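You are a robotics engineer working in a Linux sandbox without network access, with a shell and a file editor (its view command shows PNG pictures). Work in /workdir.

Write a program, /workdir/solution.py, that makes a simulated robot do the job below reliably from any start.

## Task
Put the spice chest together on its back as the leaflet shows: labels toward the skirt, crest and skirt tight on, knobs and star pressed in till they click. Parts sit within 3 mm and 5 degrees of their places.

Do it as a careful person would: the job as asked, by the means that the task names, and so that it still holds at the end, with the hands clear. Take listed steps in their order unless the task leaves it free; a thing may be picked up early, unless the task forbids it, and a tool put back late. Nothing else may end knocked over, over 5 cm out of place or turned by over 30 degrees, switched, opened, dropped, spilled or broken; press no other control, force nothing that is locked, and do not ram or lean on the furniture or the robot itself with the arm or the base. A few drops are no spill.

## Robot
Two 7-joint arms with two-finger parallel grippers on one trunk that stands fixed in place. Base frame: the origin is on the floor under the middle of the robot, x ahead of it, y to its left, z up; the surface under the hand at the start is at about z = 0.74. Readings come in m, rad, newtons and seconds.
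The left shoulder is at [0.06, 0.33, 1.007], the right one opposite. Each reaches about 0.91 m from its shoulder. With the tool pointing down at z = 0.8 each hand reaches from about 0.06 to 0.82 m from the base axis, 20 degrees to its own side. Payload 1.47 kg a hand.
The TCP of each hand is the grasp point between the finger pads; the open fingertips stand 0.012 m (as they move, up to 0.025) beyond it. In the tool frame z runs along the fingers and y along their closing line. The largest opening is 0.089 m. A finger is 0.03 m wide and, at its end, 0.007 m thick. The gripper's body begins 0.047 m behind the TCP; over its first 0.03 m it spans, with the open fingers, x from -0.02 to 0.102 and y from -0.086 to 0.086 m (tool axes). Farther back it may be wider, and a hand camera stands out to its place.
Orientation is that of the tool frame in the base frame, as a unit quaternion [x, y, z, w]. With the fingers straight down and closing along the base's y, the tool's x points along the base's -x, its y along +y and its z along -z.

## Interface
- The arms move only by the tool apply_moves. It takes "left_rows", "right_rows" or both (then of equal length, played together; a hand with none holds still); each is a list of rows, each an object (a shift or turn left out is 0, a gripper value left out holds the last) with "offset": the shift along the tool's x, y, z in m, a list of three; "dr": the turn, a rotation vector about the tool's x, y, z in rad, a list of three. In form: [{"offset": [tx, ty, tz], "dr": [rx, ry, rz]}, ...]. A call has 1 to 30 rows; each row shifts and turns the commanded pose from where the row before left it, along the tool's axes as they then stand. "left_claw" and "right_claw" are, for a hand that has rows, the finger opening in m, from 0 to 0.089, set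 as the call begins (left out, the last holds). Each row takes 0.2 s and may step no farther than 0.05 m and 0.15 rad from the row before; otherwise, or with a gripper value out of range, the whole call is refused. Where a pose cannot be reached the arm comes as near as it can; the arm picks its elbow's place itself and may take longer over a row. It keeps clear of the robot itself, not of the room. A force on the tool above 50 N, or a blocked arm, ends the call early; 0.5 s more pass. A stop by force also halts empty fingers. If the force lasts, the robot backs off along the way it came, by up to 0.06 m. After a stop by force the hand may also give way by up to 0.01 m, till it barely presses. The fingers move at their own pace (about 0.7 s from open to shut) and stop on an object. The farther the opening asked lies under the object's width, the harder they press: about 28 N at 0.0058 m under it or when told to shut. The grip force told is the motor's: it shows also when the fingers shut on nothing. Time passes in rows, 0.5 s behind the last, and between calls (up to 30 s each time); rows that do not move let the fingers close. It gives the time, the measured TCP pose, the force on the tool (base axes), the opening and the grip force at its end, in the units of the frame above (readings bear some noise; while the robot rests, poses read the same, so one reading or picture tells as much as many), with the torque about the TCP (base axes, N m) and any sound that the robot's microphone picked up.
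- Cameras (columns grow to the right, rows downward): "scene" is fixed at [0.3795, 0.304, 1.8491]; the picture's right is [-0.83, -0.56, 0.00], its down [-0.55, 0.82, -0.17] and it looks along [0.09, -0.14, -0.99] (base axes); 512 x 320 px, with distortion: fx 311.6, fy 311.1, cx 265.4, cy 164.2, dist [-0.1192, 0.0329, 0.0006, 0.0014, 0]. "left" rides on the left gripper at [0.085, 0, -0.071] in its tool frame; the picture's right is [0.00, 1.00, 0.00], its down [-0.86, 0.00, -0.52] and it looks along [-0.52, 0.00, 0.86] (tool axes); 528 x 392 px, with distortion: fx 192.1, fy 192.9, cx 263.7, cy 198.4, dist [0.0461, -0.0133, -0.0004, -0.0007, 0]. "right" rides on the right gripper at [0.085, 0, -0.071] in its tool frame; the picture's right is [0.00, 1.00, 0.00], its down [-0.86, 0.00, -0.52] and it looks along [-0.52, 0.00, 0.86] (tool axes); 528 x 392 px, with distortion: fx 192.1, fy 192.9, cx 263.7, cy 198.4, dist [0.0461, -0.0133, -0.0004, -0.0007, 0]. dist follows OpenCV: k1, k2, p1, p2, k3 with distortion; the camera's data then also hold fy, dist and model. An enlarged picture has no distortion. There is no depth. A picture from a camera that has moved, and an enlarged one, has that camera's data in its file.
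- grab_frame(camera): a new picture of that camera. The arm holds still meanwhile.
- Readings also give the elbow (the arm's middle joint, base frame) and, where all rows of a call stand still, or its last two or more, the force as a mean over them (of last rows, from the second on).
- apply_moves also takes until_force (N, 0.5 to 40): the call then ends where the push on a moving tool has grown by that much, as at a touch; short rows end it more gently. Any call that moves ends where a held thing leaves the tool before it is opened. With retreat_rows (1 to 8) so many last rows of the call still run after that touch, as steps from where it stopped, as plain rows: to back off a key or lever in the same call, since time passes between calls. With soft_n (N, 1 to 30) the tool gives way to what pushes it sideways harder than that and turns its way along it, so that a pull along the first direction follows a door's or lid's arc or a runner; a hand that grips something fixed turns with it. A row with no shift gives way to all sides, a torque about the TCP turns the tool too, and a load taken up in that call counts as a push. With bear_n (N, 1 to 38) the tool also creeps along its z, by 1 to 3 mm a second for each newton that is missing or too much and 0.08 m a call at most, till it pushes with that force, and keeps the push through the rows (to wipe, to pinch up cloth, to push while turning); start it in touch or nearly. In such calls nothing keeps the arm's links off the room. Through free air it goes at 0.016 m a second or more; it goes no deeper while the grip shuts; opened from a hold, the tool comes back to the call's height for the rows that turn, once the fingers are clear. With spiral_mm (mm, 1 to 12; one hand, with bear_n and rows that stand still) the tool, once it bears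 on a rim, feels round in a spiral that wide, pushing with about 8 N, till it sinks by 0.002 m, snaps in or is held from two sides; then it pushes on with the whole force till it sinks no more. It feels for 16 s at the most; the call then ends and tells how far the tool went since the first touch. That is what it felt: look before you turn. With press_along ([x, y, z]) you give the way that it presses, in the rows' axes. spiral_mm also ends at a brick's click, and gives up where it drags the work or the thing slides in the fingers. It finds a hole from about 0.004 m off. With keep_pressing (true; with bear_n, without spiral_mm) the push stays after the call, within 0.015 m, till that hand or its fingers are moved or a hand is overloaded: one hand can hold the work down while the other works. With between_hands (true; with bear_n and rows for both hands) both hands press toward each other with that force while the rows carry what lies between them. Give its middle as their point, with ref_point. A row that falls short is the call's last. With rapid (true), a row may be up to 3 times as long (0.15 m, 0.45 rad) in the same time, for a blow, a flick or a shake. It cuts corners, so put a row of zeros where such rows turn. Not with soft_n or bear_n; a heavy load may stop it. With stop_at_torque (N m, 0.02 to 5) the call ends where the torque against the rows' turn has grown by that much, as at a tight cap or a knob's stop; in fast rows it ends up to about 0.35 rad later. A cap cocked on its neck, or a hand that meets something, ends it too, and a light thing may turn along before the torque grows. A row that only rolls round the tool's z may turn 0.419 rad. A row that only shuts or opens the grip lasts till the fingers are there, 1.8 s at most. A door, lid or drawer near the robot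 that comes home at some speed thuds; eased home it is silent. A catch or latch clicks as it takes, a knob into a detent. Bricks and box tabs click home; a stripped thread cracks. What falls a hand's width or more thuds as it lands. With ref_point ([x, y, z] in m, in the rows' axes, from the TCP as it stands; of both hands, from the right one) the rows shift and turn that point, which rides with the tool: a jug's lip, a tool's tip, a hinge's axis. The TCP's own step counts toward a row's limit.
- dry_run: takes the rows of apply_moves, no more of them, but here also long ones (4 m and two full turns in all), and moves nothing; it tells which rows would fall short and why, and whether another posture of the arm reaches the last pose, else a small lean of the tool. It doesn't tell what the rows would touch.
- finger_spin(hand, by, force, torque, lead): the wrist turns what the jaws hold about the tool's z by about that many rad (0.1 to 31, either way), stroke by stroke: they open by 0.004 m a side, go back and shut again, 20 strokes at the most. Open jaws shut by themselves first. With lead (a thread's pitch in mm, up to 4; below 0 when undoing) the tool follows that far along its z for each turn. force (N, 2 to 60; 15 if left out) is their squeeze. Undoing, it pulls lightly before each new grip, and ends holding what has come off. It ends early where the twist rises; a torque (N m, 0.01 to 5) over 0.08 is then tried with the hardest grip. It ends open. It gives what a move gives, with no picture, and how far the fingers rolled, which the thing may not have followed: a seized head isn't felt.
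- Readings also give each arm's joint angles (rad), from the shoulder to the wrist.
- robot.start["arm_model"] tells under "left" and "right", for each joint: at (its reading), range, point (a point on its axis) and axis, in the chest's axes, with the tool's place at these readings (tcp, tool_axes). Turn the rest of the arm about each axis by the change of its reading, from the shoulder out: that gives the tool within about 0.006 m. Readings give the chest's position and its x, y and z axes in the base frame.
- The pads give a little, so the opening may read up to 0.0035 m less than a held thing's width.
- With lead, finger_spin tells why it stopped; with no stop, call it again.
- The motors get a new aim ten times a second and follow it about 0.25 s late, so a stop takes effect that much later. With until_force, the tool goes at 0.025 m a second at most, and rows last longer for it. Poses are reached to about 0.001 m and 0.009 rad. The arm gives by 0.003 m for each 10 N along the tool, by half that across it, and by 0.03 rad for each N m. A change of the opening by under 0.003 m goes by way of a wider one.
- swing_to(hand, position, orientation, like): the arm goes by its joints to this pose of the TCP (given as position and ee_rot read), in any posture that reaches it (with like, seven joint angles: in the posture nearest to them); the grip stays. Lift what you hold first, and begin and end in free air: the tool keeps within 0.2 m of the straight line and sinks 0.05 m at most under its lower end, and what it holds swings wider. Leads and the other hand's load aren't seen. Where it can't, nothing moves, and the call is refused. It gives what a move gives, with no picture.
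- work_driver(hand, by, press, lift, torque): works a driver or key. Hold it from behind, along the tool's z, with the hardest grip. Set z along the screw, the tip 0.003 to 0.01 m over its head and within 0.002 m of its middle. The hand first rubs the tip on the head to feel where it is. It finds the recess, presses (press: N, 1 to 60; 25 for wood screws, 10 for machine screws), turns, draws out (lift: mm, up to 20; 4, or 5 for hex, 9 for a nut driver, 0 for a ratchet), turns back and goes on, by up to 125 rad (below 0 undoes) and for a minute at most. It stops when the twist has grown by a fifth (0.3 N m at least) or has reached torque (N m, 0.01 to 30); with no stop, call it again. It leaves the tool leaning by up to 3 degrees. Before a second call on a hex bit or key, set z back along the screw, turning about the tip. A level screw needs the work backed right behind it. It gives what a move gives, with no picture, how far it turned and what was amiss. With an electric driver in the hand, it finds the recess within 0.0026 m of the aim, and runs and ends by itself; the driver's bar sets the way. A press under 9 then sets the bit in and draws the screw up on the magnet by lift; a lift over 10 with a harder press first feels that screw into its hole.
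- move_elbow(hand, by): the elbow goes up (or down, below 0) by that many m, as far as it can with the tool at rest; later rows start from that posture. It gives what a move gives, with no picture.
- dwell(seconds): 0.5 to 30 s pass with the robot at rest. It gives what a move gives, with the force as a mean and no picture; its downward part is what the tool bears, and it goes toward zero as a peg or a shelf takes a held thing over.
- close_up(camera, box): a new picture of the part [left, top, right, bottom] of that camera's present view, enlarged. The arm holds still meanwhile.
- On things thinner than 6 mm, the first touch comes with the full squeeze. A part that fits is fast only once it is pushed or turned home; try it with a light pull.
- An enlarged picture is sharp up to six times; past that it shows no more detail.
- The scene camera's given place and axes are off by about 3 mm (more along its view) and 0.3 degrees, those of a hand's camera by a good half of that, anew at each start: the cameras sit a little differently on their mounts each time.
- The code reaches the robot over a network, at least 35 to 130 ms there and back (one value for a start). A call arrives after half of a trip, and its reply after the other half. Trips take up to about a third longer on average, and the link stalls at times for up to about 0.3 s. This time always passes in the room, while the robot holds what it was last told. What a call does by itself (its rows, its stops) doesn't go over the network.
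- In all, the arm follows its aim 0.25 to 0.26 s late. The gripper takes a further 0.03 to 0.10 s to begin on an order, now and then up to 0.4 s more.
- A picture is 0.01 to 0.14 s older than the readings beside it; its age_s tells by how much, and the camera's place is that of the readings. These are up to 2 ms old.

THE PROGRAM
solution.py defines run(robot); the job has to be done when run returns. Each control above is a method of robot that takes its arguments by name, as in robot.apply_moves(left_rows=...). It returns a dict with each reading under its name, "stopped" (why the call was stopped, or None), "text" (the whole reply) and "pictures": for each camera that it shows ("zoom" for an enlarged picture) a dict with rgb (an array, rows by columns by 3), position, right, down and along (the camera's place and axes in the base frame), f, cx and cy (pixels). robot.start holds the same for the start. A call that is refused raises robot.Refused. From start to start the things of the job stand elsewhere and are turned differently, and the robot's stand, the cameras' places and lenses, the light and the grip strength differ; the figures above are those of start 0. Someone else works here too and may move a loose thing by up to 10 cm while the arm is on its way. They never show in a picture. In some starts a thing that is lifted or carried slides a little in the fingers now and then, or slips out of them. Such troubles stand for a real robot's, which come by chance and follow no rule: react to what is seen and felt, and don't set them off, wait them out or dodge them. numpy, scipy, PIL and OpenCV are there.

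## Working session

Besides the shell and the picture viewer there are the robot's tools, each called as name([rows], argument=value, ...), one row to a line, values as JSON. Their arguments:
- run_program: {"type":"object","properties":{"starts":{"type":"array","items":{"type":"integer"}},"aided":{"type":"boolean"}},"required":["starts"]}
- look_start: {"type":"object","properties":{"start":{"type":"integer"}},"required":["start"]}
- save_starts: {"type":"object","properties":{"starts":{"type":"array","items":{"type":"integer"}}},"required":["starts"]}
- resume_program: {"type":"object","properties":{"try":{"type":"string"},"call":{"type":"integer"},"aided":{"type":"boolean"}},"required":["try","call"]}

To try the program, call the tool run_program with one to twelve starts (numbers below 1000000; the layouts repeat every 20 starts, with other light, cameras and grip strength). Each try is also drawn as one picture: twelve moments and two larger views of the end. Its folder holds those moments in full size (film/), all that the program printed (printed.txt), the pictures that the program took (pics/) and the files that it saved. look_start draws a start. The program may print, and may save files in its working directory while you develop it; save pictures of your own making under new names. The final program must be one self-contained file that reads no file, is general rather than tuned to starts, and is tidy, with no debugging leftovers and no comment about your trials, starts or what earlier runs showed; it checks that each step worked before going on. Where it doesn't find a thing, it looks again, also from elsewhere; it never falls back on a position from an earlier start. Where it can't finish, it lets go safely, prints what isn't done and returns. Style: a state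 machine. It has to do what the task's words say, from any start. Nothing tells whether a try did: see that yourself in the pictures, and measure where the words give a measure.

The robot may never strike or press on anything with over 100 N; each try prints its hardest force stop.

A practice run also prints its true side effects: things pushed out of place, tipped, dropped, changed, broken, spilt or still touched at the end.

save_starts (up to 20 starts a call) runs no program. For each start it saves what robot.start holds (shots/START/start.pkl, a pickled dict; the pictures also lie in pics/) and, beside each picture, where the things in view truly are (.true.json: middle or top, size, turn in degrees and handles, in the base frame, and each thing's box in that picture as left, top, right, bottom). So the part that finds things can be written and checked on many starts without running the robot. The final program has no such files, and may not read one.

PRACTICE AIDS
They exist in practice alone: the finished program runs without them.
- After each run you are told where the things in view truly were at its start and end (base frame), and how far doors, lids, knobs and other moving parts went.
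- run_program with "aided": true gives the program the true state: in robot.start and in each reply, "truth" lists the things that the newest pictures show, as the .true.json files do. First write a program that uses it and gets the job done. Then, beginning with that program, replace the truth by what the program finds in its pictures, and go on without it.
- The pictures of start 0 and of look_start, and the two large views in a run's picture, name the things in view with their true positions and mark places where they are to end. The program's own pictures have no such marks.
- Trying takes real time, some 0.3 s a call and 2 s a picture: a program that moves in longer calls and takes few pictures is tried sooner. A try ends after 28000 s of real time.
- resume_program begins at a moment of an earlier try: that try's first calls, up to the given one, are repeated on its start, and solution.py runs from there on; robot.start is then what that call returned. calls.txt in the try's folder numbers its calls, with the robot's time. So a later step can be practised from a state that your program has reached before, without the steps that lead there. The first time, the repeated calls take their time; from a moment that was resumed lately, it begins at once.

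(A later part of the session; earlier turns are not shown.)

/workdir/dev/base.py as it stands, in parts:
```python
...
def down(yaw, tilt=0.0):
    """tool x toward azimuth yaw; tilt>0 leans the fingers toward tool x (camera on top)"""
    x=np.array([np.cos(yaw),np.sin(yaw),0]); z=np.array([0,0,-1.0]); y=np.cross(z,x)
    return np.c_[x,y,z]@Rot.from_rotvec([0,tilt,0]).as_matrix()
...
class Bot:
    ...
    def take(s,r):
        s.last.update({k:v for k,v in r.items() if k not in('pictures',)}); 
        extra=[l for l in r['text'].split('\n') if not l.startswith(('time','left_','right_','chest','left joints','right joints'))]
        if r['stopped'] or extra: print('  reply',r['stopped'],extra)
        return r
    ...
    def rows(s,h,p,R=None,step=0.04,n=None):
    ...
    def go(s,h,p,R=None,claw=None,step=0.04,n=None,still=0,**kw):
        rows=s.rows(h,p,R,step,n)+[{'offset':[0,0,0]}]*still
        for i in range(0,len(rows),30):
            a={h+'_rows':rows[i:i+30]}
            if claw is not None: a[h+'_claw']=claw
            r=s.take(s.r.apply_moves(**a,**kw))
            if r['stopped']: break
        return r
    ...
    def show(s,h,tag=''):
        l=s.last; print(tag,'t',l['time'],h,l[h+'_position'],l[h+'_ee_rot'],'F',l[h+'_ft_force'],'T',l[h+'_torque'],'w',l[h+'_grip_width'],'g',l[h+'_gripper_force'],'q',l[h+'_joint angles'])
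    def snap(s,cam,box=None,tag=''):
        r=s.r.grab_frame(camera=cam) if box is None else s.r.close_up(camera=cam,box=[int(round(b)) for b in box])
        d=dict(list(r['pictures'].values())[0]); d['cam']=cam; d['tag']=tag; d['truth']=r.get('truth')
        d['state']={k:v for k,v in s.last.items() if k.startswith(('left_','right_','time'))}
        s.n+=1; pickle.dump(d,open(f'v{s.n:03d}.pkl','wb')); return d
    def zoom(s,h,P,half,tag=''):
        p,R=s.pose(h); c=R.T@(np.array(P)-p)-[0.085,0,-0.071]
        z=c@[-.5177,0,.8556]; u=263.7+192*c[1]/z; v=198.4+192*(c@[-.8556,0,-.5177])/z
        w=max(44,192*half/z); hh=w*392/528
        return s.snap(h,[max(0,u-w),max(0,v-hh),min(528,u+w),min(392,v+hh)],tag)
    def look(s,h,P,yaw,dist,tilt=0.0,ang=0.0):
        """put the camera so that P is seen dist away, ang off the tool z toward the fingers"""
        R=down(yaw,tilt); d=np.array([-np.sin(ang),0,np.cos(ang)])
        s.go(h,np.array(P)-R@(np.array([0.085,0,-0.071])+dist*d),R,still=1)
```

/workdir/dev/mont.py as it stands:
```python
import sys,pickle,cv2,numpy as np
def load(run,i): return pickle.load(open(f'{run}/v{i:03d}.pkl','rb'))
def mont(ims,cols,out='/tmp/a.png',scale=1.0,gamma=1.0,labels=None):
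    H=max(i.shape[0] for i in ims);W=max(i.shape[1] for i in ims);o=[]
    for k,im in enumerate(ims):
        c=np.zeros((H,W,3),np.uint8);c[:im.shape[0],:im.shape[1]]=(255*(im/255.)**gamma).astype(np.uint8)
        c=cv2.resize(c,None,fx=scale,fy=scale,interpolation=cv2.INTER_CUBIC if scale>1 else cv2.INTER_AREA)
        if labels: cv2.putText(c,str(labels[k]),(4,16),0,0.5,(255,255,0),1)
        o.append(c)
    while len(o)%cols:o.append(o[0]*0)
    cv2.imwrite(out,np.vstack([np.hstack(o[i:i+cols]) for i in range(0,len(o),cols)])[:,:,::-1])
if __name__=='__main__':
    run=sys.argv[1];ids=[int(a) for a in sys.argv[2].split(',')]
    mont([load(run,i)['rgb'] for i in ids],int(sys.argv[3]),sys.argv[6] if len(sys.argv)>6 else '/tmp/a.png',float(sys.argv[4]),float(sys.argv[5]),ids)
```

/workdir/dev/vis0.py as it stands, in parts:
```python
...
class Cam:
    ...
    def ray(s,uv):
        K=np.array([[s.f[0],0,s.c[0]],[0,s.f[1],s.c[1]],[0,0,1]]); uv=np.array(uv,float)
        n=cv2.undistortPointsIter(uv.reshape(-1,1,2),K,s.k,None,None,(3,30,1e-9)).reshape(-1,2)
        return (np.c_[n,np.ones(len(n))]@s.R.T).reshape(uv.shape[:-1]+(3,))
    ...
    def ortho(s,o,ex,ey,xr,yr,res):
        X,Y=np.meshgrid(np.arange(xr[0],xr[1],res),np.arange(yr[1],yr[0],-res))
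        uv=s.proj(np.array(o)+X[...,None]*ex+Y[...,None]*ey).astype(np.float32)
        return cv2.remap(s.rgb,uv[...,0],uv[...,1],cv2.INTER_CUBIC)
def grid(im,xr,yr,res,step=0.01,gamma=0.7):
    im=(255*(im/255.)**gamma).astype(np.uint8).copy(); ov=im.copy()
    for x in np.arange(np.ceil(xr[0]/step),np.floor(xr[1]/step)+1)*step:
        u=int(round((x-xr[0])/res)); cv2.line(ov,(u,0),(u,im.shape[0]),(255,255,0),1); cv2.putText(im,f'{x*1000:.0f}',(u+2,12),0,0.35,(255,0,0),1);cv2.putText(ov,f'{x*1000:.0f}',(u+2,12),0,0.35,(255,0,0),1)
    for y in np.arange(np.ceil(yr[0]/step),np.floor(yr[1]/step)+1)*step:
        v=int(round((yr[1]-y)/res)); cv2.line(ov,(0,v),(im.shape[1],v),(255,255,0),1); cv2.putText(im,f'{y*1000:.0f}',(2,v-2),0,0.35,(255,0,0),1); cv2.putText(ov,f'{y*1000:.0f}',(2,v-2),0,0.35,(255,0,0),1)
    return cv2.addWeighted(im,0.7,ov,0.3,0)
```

View /tmp/a.png

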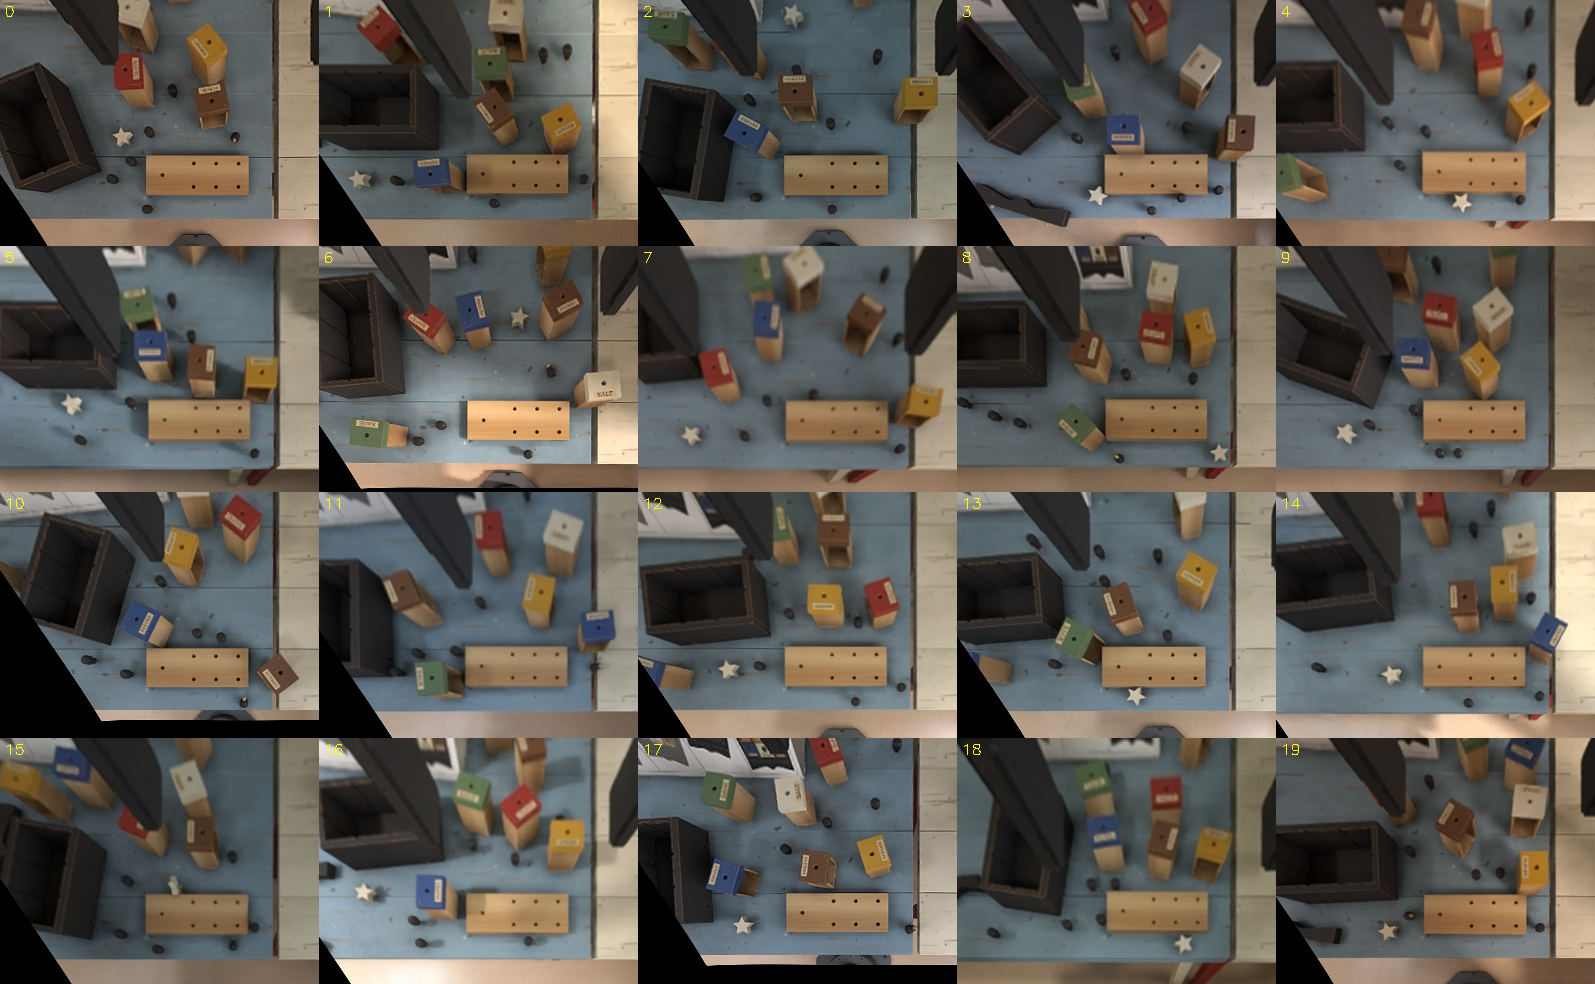

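```bash
cd /workdir/dev; cat > shots.py <<'E'
from vis0 import *
import json
def start(s): return pickle.load(open(f'/workdir/shots/{s}/start.pkl','rb'))
def truth(s):
    th={}
    for c in ['scene','left','right']:
        for t in json.load(open(f'/workdir/shots/{s}/pics/000_{c}.true.json'))['things']: th[(t['name'],tuple(t['centre']))]=t
    return list(th.values())
def div(s):
    c=[t for t in truth(s) if t['name'].startswith('long')][0]['centre']; return np.array([c[0],c[1],0])
def tri(rays):
    A=sum(np.eye(3)-np.outer(d,d)/(d@d) for p,d in rays); b=sum((np.eye(3)-np.outer(d,d)/(d@d))@p for p,d in rays); return np.linalg.solve(A,b)
E
python3 - <<'E'
from shots import *
px={4:[(144,27),(308,22),(308,114),(170,132)],16:[(120,135),(195,80),(236,147),(174,220)],0:[(75,136),(166,30),(215,90),(144,178)]}
C=[]
for k in range(4):
    r=[]
    for s in px:
        c=Cam(start(s)['scene']); r.append((c.p-div(s),c.ray(px[s][k])))
    C.append(tri(r)); print(C[-1].round(3))
ex=(C[2]-C[3]);ex/=np.linalg.norm(ex);ey=C[0]-C[3]+C[1]-C[2];ey/=np.linalg.norm(ey)
ims=[Cam(start(s)['scene']).ortho(C[3]+div(s),ex,ey,(0.2,0.46),(-0.03,0.17),0.001) for s in range(20)]
mont(ims,5,labels=list(range(20)),gamma=0.7)
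for s in range(20): print(s,div(s)[:2],start(s)['scene']['position'],np.round(start(s)['left_position'],2),np.round(start(s)['right_position'],2),start(s)['left_ee_rot'],start(s)['left']['f'],start(s)['right']['f'], start(s)['left']['rgb'].shape)
E
```

```text
Traceback (most recent call last):
  File "<stdin>", line 7, in <module>
KeyError: 'scene'
```

View /tmp/a.png

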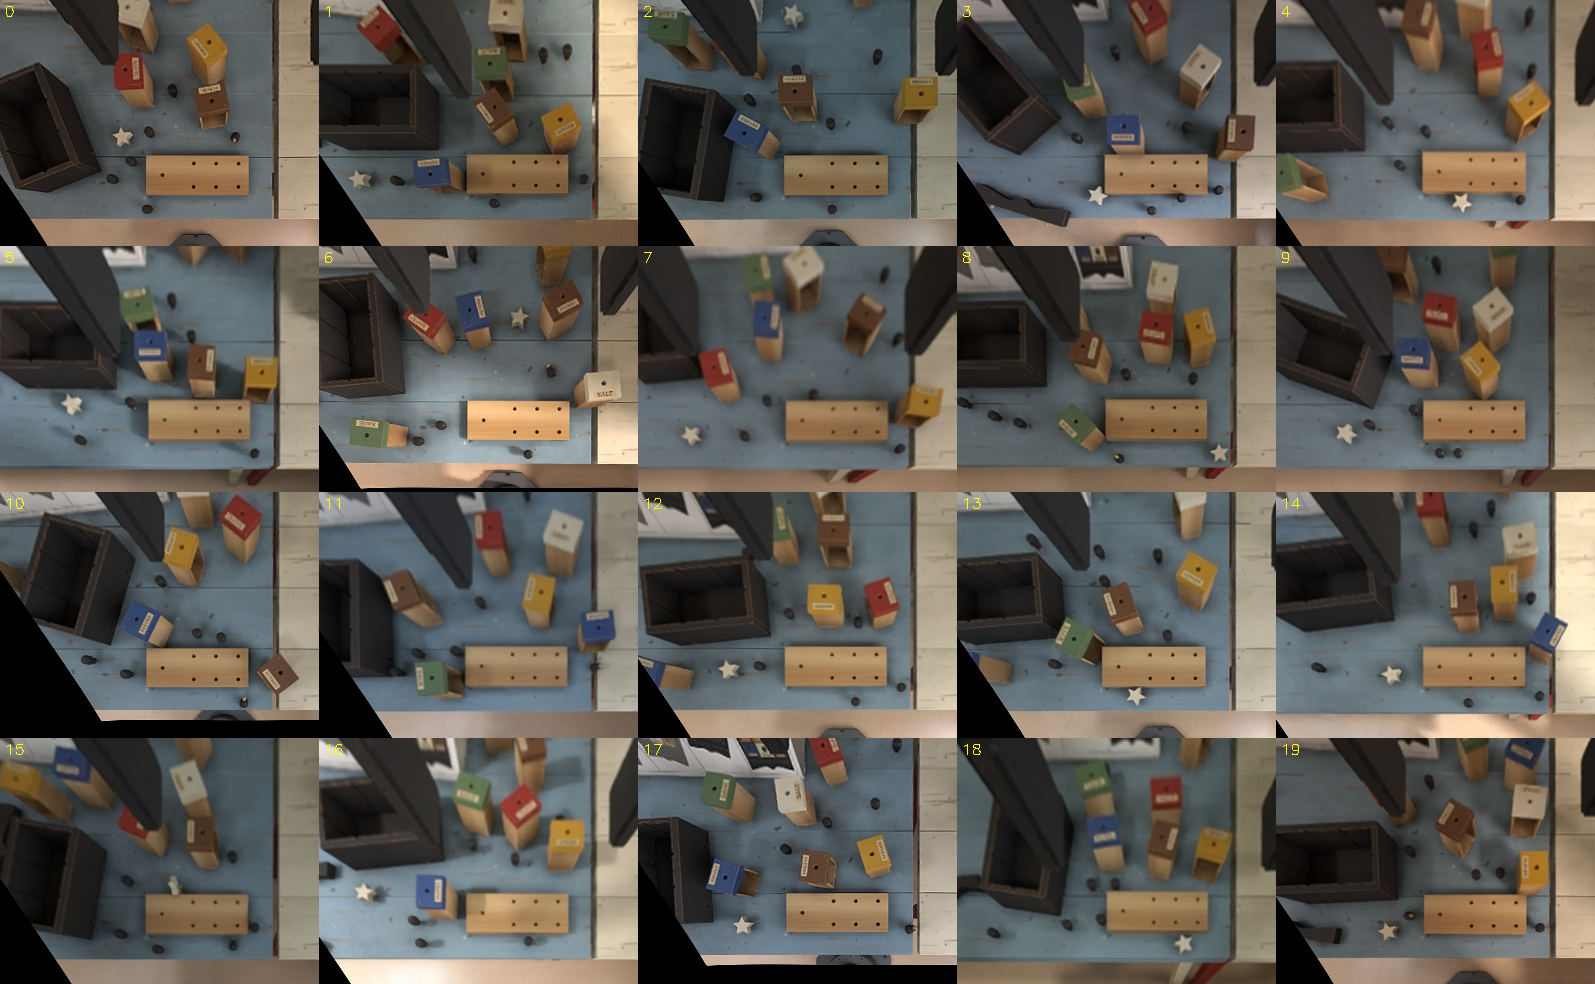

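```bash
cd /workdir/dev; sed -i "s|^def start(s): .*|def start(s):\n    d=pickle.load(open(f'/workdir/shots/{s}/start.pkl','rb')); d.update(d.get('pictures',{})); return d|" shots.py
python3 - <<'E'
from shots import *
px={4:[(144,27),(308,22),(308,114),(170,132)],16:[(120,135),(195,80),(236,147),(174,220)],0:[(75,136),(166,30),(215,90),(144,178)]}
C=[]
for k in range(4):
    r=[]
    for s in px:
        c=Cam(start(s)['scene']); r.append((c.p-div(s),c.ray(px[s][k])))
    C.append(tri(r)); print(C[-1].round(3))
ex=(C[2]-C[3]);ex/=np.linalg.norm(ex);ey=C[0]-C[3]+C[1]-C[2];ey/=np.linalg.norm(ey)
ims=[Cam(start(s)['scene']).ortho(C[3]+div(s),ex,ey,(0.24,0.46),(-0.02,0.15),0.0014) for s in range(20)]
mont(ims,7,labels=list(range(20)),gamma=0.7)
for s in range(20): print(s,div(s)[:2],start(s)['scene']['position'],np.round(start(s)['left_position'],2),np.round(start(s)['right_position'],2),start(s)['left_ee_rot'],start(s)['left']['f'],start(s)['right']['f'], start(s)['left']['rgb'].shape)
E
```

```text
[ 0.248 -0.062  1.016]
[ 0.215 -0.478  1.002]
[ 0.072 -0.473  0.737]
[ 0.105 -0.047  0.725]
0 [0.704 0.485] [0.3795 0.304  1.8491] [0.44 0.28 1.1 ] [ 0.44 -0.14  1.05] [0.0, 1.0, 0.0, 0.0] 192.1 192.1 (392, 528, 3)
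1 [0.754 0.535] [0.4167 0.3912 1.8266] [0.35 0.18 1.1 ] [ 0.44 -0.13  1.03] [0.0, 1.0, 0.0, 0.0] 192.1 192.1 (392, 528, 3)
2 [0.704 0.485] [0.223  0.029  1.8238] [0.41 0.21 1.02] [ 0.45 -0.12  1.02] [0.0, 1.0, 0.0, 0.0] 192.1 192.1 (392, 528, 3)
3 [0.704 0.435] [0.3245 0.1724 1.8583] [0.43 0.17 1.03] [ 0.43 -0.18  1.01] [0.0, 1.0, 0.0, 0.0] 192.1 192.1 (392, 528, 3)
4 [0.754 0.385] [0.3227 0.1254 1.8505] [0.38 0.1  1.08] [ 0.41 -0.22  1.03] [0.0, 1.0, 0.0, 0.0] 192.1 192.1 (392, 528, 3)
5 [0.754 0.485] [0.3502 0.1239 1.9216] [0.46 0.21 1.03] [ 0.36 -0.15  1.09] [0.0, 1.0, 0.0, 0.0] 192.1 192.1 (392, 528, 3)
6 [0.704 0.535] [0.0683 0.43   2.1632] [0.37 0.27 1.07] [ 0.46 -0.04  1.02] [0.0, 1.0, 0.0, 0.0] 192.1 192.1 (392, 528, 3)
7 [0.754 0.385] [0.2367 0.367  2.1418] [0.49 0.21 1.  ] [ 0.37 -0.12  1.09] [0.0, 1.0, 0.0, 0.001] 192.1 192.1 (392, 528, 3)
8 [0.804 0.385] [ 0.2832 -0.0948  1.8038] [0.37 0.12 1.08] [ 0.43 -0.25  1.1 ] [0.0, 1.0, 0.0, 0.0] 192.1 192.1 (392, 528, 3)
9 [0.754 0.485] [ 0.0872 -0.0451  2.1271] [0.46 0.23 1.02] [ 0.36 -0.15  1.09] [0.0, 1.0, 0.0, 0.0] 192.1 192.1 (392, 528, 3)
10 [0.654 0.535] [0.0821 0.4285 2.1504] [0.43 0.24 1.1 ] [ 0.44 -0.15  1.  ] [0.0, 1.0, 0.0, 0.0] 192.1 192.1 (392, 528, 3)
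11 [0.754 0.585] [ 0.3889 -0.072   1.7984] [0.39 0.25 1.08] [ 0.45 -0.09  1.02] [0.0, 1.0, 0.0, 0.001] 192.1 192.1 (392, 528, 3)
12 [0.704 0.485] [0.1873 0.0968 1.8067] [0.43 0.16 1.  ] [ 0.43 -0.17  1.06] [0.0, 1.0, 0.0, 0.0] 192.1 192.1 (392, 528, 3)
13 [0.704 0.485] [ 0.349  -0.0111  1.8124] [0.35 0.18 1.11] [ 0.43 -0.16  1.02] [0.0, 1.0, 0.0, 0.0] 192.1 192.1 (392, 528, 3)
14 [0.704 0.485] [0.1464 0.2729 2.2228] [0.43 0.16 1.03] [ 0.35 -0.17  1.09] [0.0, 1.0, 0.0, 0.0] 192.1 192.1 (392, 528, 3)
15 [0.754 0.585] [0.3059 0.2391 1.8287] [0.29 0.66 1.02] [ 0.44 -0.13  1.06] [0.0, 1.0, 0.0, 0.0] 192.1 192.1 (392, 528, 3)
16 [0.754 0.435] [0.3315 1.1525 1.6116] [0.43 0.17 1.03] [ 0.43 -0.17  1.02] [0.0, 1.0, 0.0, 0.0] 192.1 192.1 (392, 528, 3)
17 [0.604 0.485] [0.0323 0.1415 2.1666] [0.43 0.16 1.01] [ 0.41 -0.21  1.09] [0.0, 1.0, 0.0, 0.0] 192.1 192.1 (392, 528, 3)
18 [0.804 0.435] [0.4025 0.0202 1.9239] [0.43 0.17 1.02] [ 0.36 -0.15  1.1 ] [0.0, 1.0, 0.0, 0.0] 192.1 192.1 (392, 528, 3)
19 [0.704 0.485] [0.3696 0.2669 1.8735] [0.41 0.21 1.08] [ 0.44 -0.14  1.03] [0.0, 1.0, 0.0, 0.0] 192.1 192.1 (392, 528, 3)
```

View /tmp/a.png

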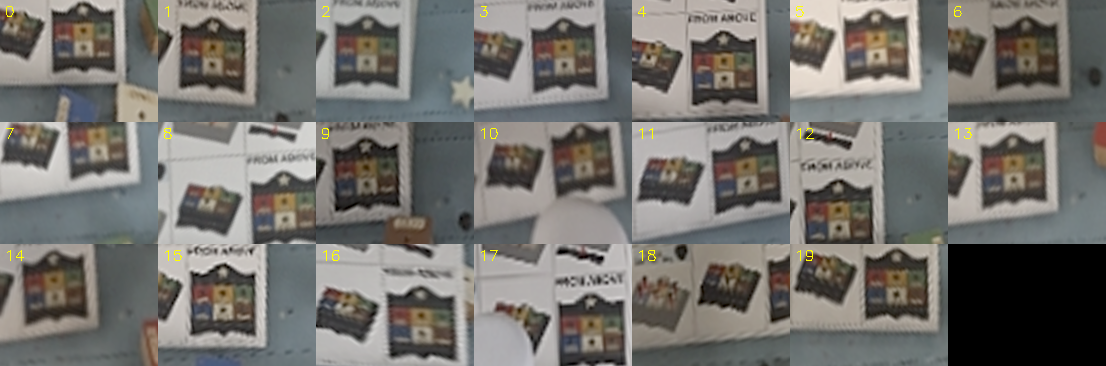

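```bash
cd /workdir
cd dev; python3 - <<'E'
from shots import *
np.set_printoptions(suppress=True,precision=2)
for i in list(range(1,35,2)):
    d=load('../runs/004_start4',i); h=d['cam']; st=d['state']; R=Rot.from_quat(st[h+'_ee_rot']).as_matrix(); c=Cam(d)
    print(i,h,R.T@(c.p-st[h+'_position'])*1000,Rot.from_matrix(R.T@c.R@Rot.from_euler('z',-90,degrees=True).as_matrix()).as_rotvec()*1000)
for s in range(8):
  for h in ('left','right'):
    d=start(s); R=Rot.from_quat(d[h+'_ee_rot']).as_matrix(); c=Cam(d[h])
    print(s,h,R.T@(c.p-d[h+'_position'])*1000,Rot.from_matrix(R.T@c.R@Rot.from_euler('z',-90,degrees=True).as_matrix()).as_rotvec()*1000, d[h]['cx'],d[h]['dist'][0])
E
```

```text
1 left [ 84.91   0.26 -70.3 ] [  -1.33 -542.53    1.51]
3 left [ 84.8   -0.02 -70.48] [   1.26 -542.69    0.63]
5 left [ 85.37  -0.08 -70.32] [  -1.1  -545.42   -1.26]
7 left [ 85.2   -0.1  -70.58] [  -0.4  -543.      0.21]
9 left [ 85.21  -0.44 -70.1 ] [   0.69 -543.24   -1.86]
11 left [ 85.1   -0.01 -70.3 ] [  -0.22 -543.11   -0.19]
13 left [ 85.1   -0.46 -70.4 ] [  -1.28 -543.2    -0.86]
15 left [ 85.04  -0.27 -70.53] [   0.61 -543.     -0.28]
17 left [ 85.32   0.25 -70.54] [   0.91 -541.94   -0.21]
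19 left [ 85.1   -0.27 -70.4 ] [  -0.66 -544.05   -0.65]
21 right [ 84.46   0.   -70.01] [   0.06 -543.84   -0.07]
23 right [ 84.44   0.01 -70.13] [   0.81 -543.75   -1.07]
25 left [ 85.26   0.18 -70.47] [   0.69 -543.13   -1.02]
27 left [ 85.16   0.18 -70.47] [   0.69 -543.13   -1.02]
29 right [ 84.36   0.32 -70.77] [  -0.94 -542.75    1.21]
31 right [ 84.36   0.32 -70.77] [  -0.95 -542.77    1.16]
33 right [ 84.36   0.19 -70.87] [   0.52 -542.75   -1.4 ]
0 left [ 85.1  -0.1 -70.4] [   0.63 -544.14    1.2 ] 263.7 0.0461
0 right [ 85.5   0.2 -69.5] [   0.47 -544.      1.14] 263.7 0.0461
1 left [ 85.3  -0.5 -70.2] [   0.69 -544.06   -0.95] 263.7 0.0461
1 right [ 85.8   0.  -69.9] [   0.37 -543.83   -0.75] 263.7 0.0461
2 left [ 85.1   0.  -70.4] [  -1.11 -544.06   -1.27] 263.7 0.0461
2 right [ 85.6   0.3 -69.9] [  -0.51 -543.25   -0.74] 263.7 0.0461
3 left [ 85.1  -0.1 -70.1] [  -0.63 -544.64   -0.05] 263.7 0.0461
3 right [ 84.6  -0.3 -69.9] [  -0.35 -545.08   -0.26] 263.7 0.0461
4 left [ 84.9   0.4 -70. ] [  -0.15 -542.84    0.11] 263.7 0.0461
4 right [ 84.66   0.13 -69.97] [  -0.17 -541.92   -1.42] 263.7 0.0461
5 left [ 85.    0.1 -70.2] [   0.64 -544.14   -0.32] 263.7 0.0461
5 right [ 84.6  -0.1 -70.1] [   0.74 -543.97   -0.29] 263.7 0.0461
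6 left [ 85.1   0.1 -70.2] [  -0.1  -542.89    1.38] 263.7 0.0461
6 right [ 84.8  -0.1 -70.1] [  -0.   -543.06    1.47] 263.7 0.0461
7 left [ 85.06  -0.1  -70.27] [   0.27 -543.58    0.21] 263.7 0.0461
7 right [ 85.    0.2 -70.1] [  -0.   -543.83    0.51] 263.7 0.0461
```

```bash
cd /workdir/dev; python3 - <<'E'
from shots import *
ims=[]
for i in (28,29,30,31,33):
    d=load('../runs/004_start4',i); st=d['state']; R=Rot.from_quat(st['left_ee_rot']).as_matrix(); p=np.array(st['left_position'])
    xr=(-.095,.095);yr=(-.03,.10);res=0.00036
    if i<33: im=Cam(d).ortho(p-R[:,0]*0.012,R[:,1],-R[:,2],xr,yr,res)
    else: im=Cam(d).ortho(p+R[:,1]*0.007,R[:,0],-R[:,2],xr,yr,res)
    ims.append(grid(im,xr,yr,res)); print(st['left_grip_width'])
d=load('../runs/004_start4',34)
xr=(-.19,.19);yr=(-.03,.23);res=0.00072
ims.append(grid(Cam(d).ortho(p+R[:,1]*0.02,R[:,0],-R[:,2],xr,yr,res),xr,yr,res,0.02))
mont(ims,3)
E
```

```text
0.0887
0.05
0.0198
0.0001
0.0001
```

View /tmp/a.png

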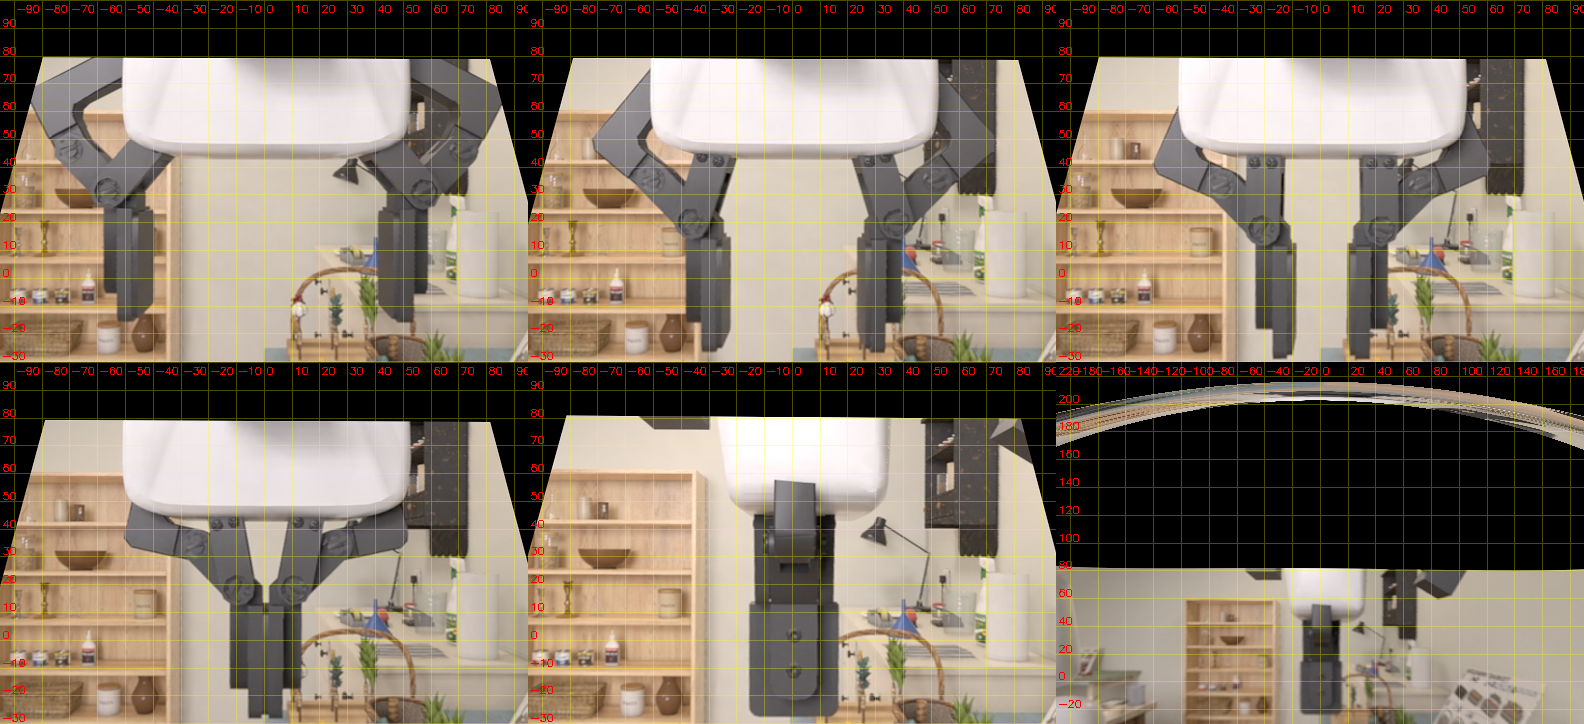

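```bash
cd /workdir
cat > dev/e2.py <<'E'
def campose(c,yaw):
    R=down(np.radians(yaw)); return np.array(c)-R@[0.085,0,-0.0703],R
def both(b,L,Rr):
    n=max(len(b.rows('left',*L)),len(b.rows('right',*Rr))); n=int(np.ceil(n/2))
    z=[{'offset':[0,0,0]}]*2
    b.take(b.r.apply_moves(left_rows=b.rows('left',*L,n=n)+z,right_rows=b.rows('right',*Rr,n=n)+z,rapid=True))
def run(robot):
    b=Bot(robot); D=np.radians
    for k in ('left','right'): b.take(robot.move_elbow(hand=k,by=0.2))
    S=[(((.35,.50,1.06),180),((.35,-.12,1.06),180)),
       (((.55,.36,1.06),-150),((.56,-.16,1.06),180)),
       (((.52,.20,1.04),-90),((.56,-.34,1.04),-90)),
       (((.62,.44,0.98),0),((.68,-.14,1.0),0)),
       (((.50,.42,1.04),90),((.52,.04,1.04),90))]
    S[1]=(((.55,.36,1.06),-150),((.56,-.16,1.06),-170))
    S[0]=(((.35,.50,1.06),-160),((.35,-.12,1.06),180))
    S=[S[0],S[1],(S[2][0],((.55,.0,1.04),90)),S[3],(S[4][0],S[2][1])]
    S[2]=(((.52,.26,1.04),-90),((.55,-.04,1.04),90)); S[1]=(S[1][0],((.56,-.16,1.06),165))
    for L,R in S:
        both(b,campose(*L),campose(*R))
        for h in ('left','right'):
            b.show(h)
            for box in ([20,0,284,196],[244,0,508,196],[152,130,376,296]): b.snap(h,box,'survey')
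    y=robot.start['truth']; T={t['name']:t for t in y}
    dv=np.array(T['long slotted divider']['centre']) if 'long slotted divider' in T else None
    b.go('left',[0.45,0.45,1.0])
    h='right'
    P=[np.array(t['centre']) for t in y if 'knob' in t['name'] and t['tilt']]
    if abs(dv[1]-.585)<.01 and not P: P=[np.array([.551,.05,.755])]
    if abs(T['black spice chest case']['yaw']-22)<1: P+=[np.array([.523,.067,.755]),np.array([.43,.08,.754])]
    for p in P:
        for yaw,ang,tilt in ((-60,0.0,0),(-60,0.7,-0.2),(30,0.7,-0.2),(120,0.7,-0.2)):
            b.look(h,p,D(yaw),0.2 if ang else 0.17,ang=ang,tilt=tilt); b.zoom(h,p,0.035,'small')
E
cat dev/base.py dev/e2.py > solution.py
```

```text
(no output)
```

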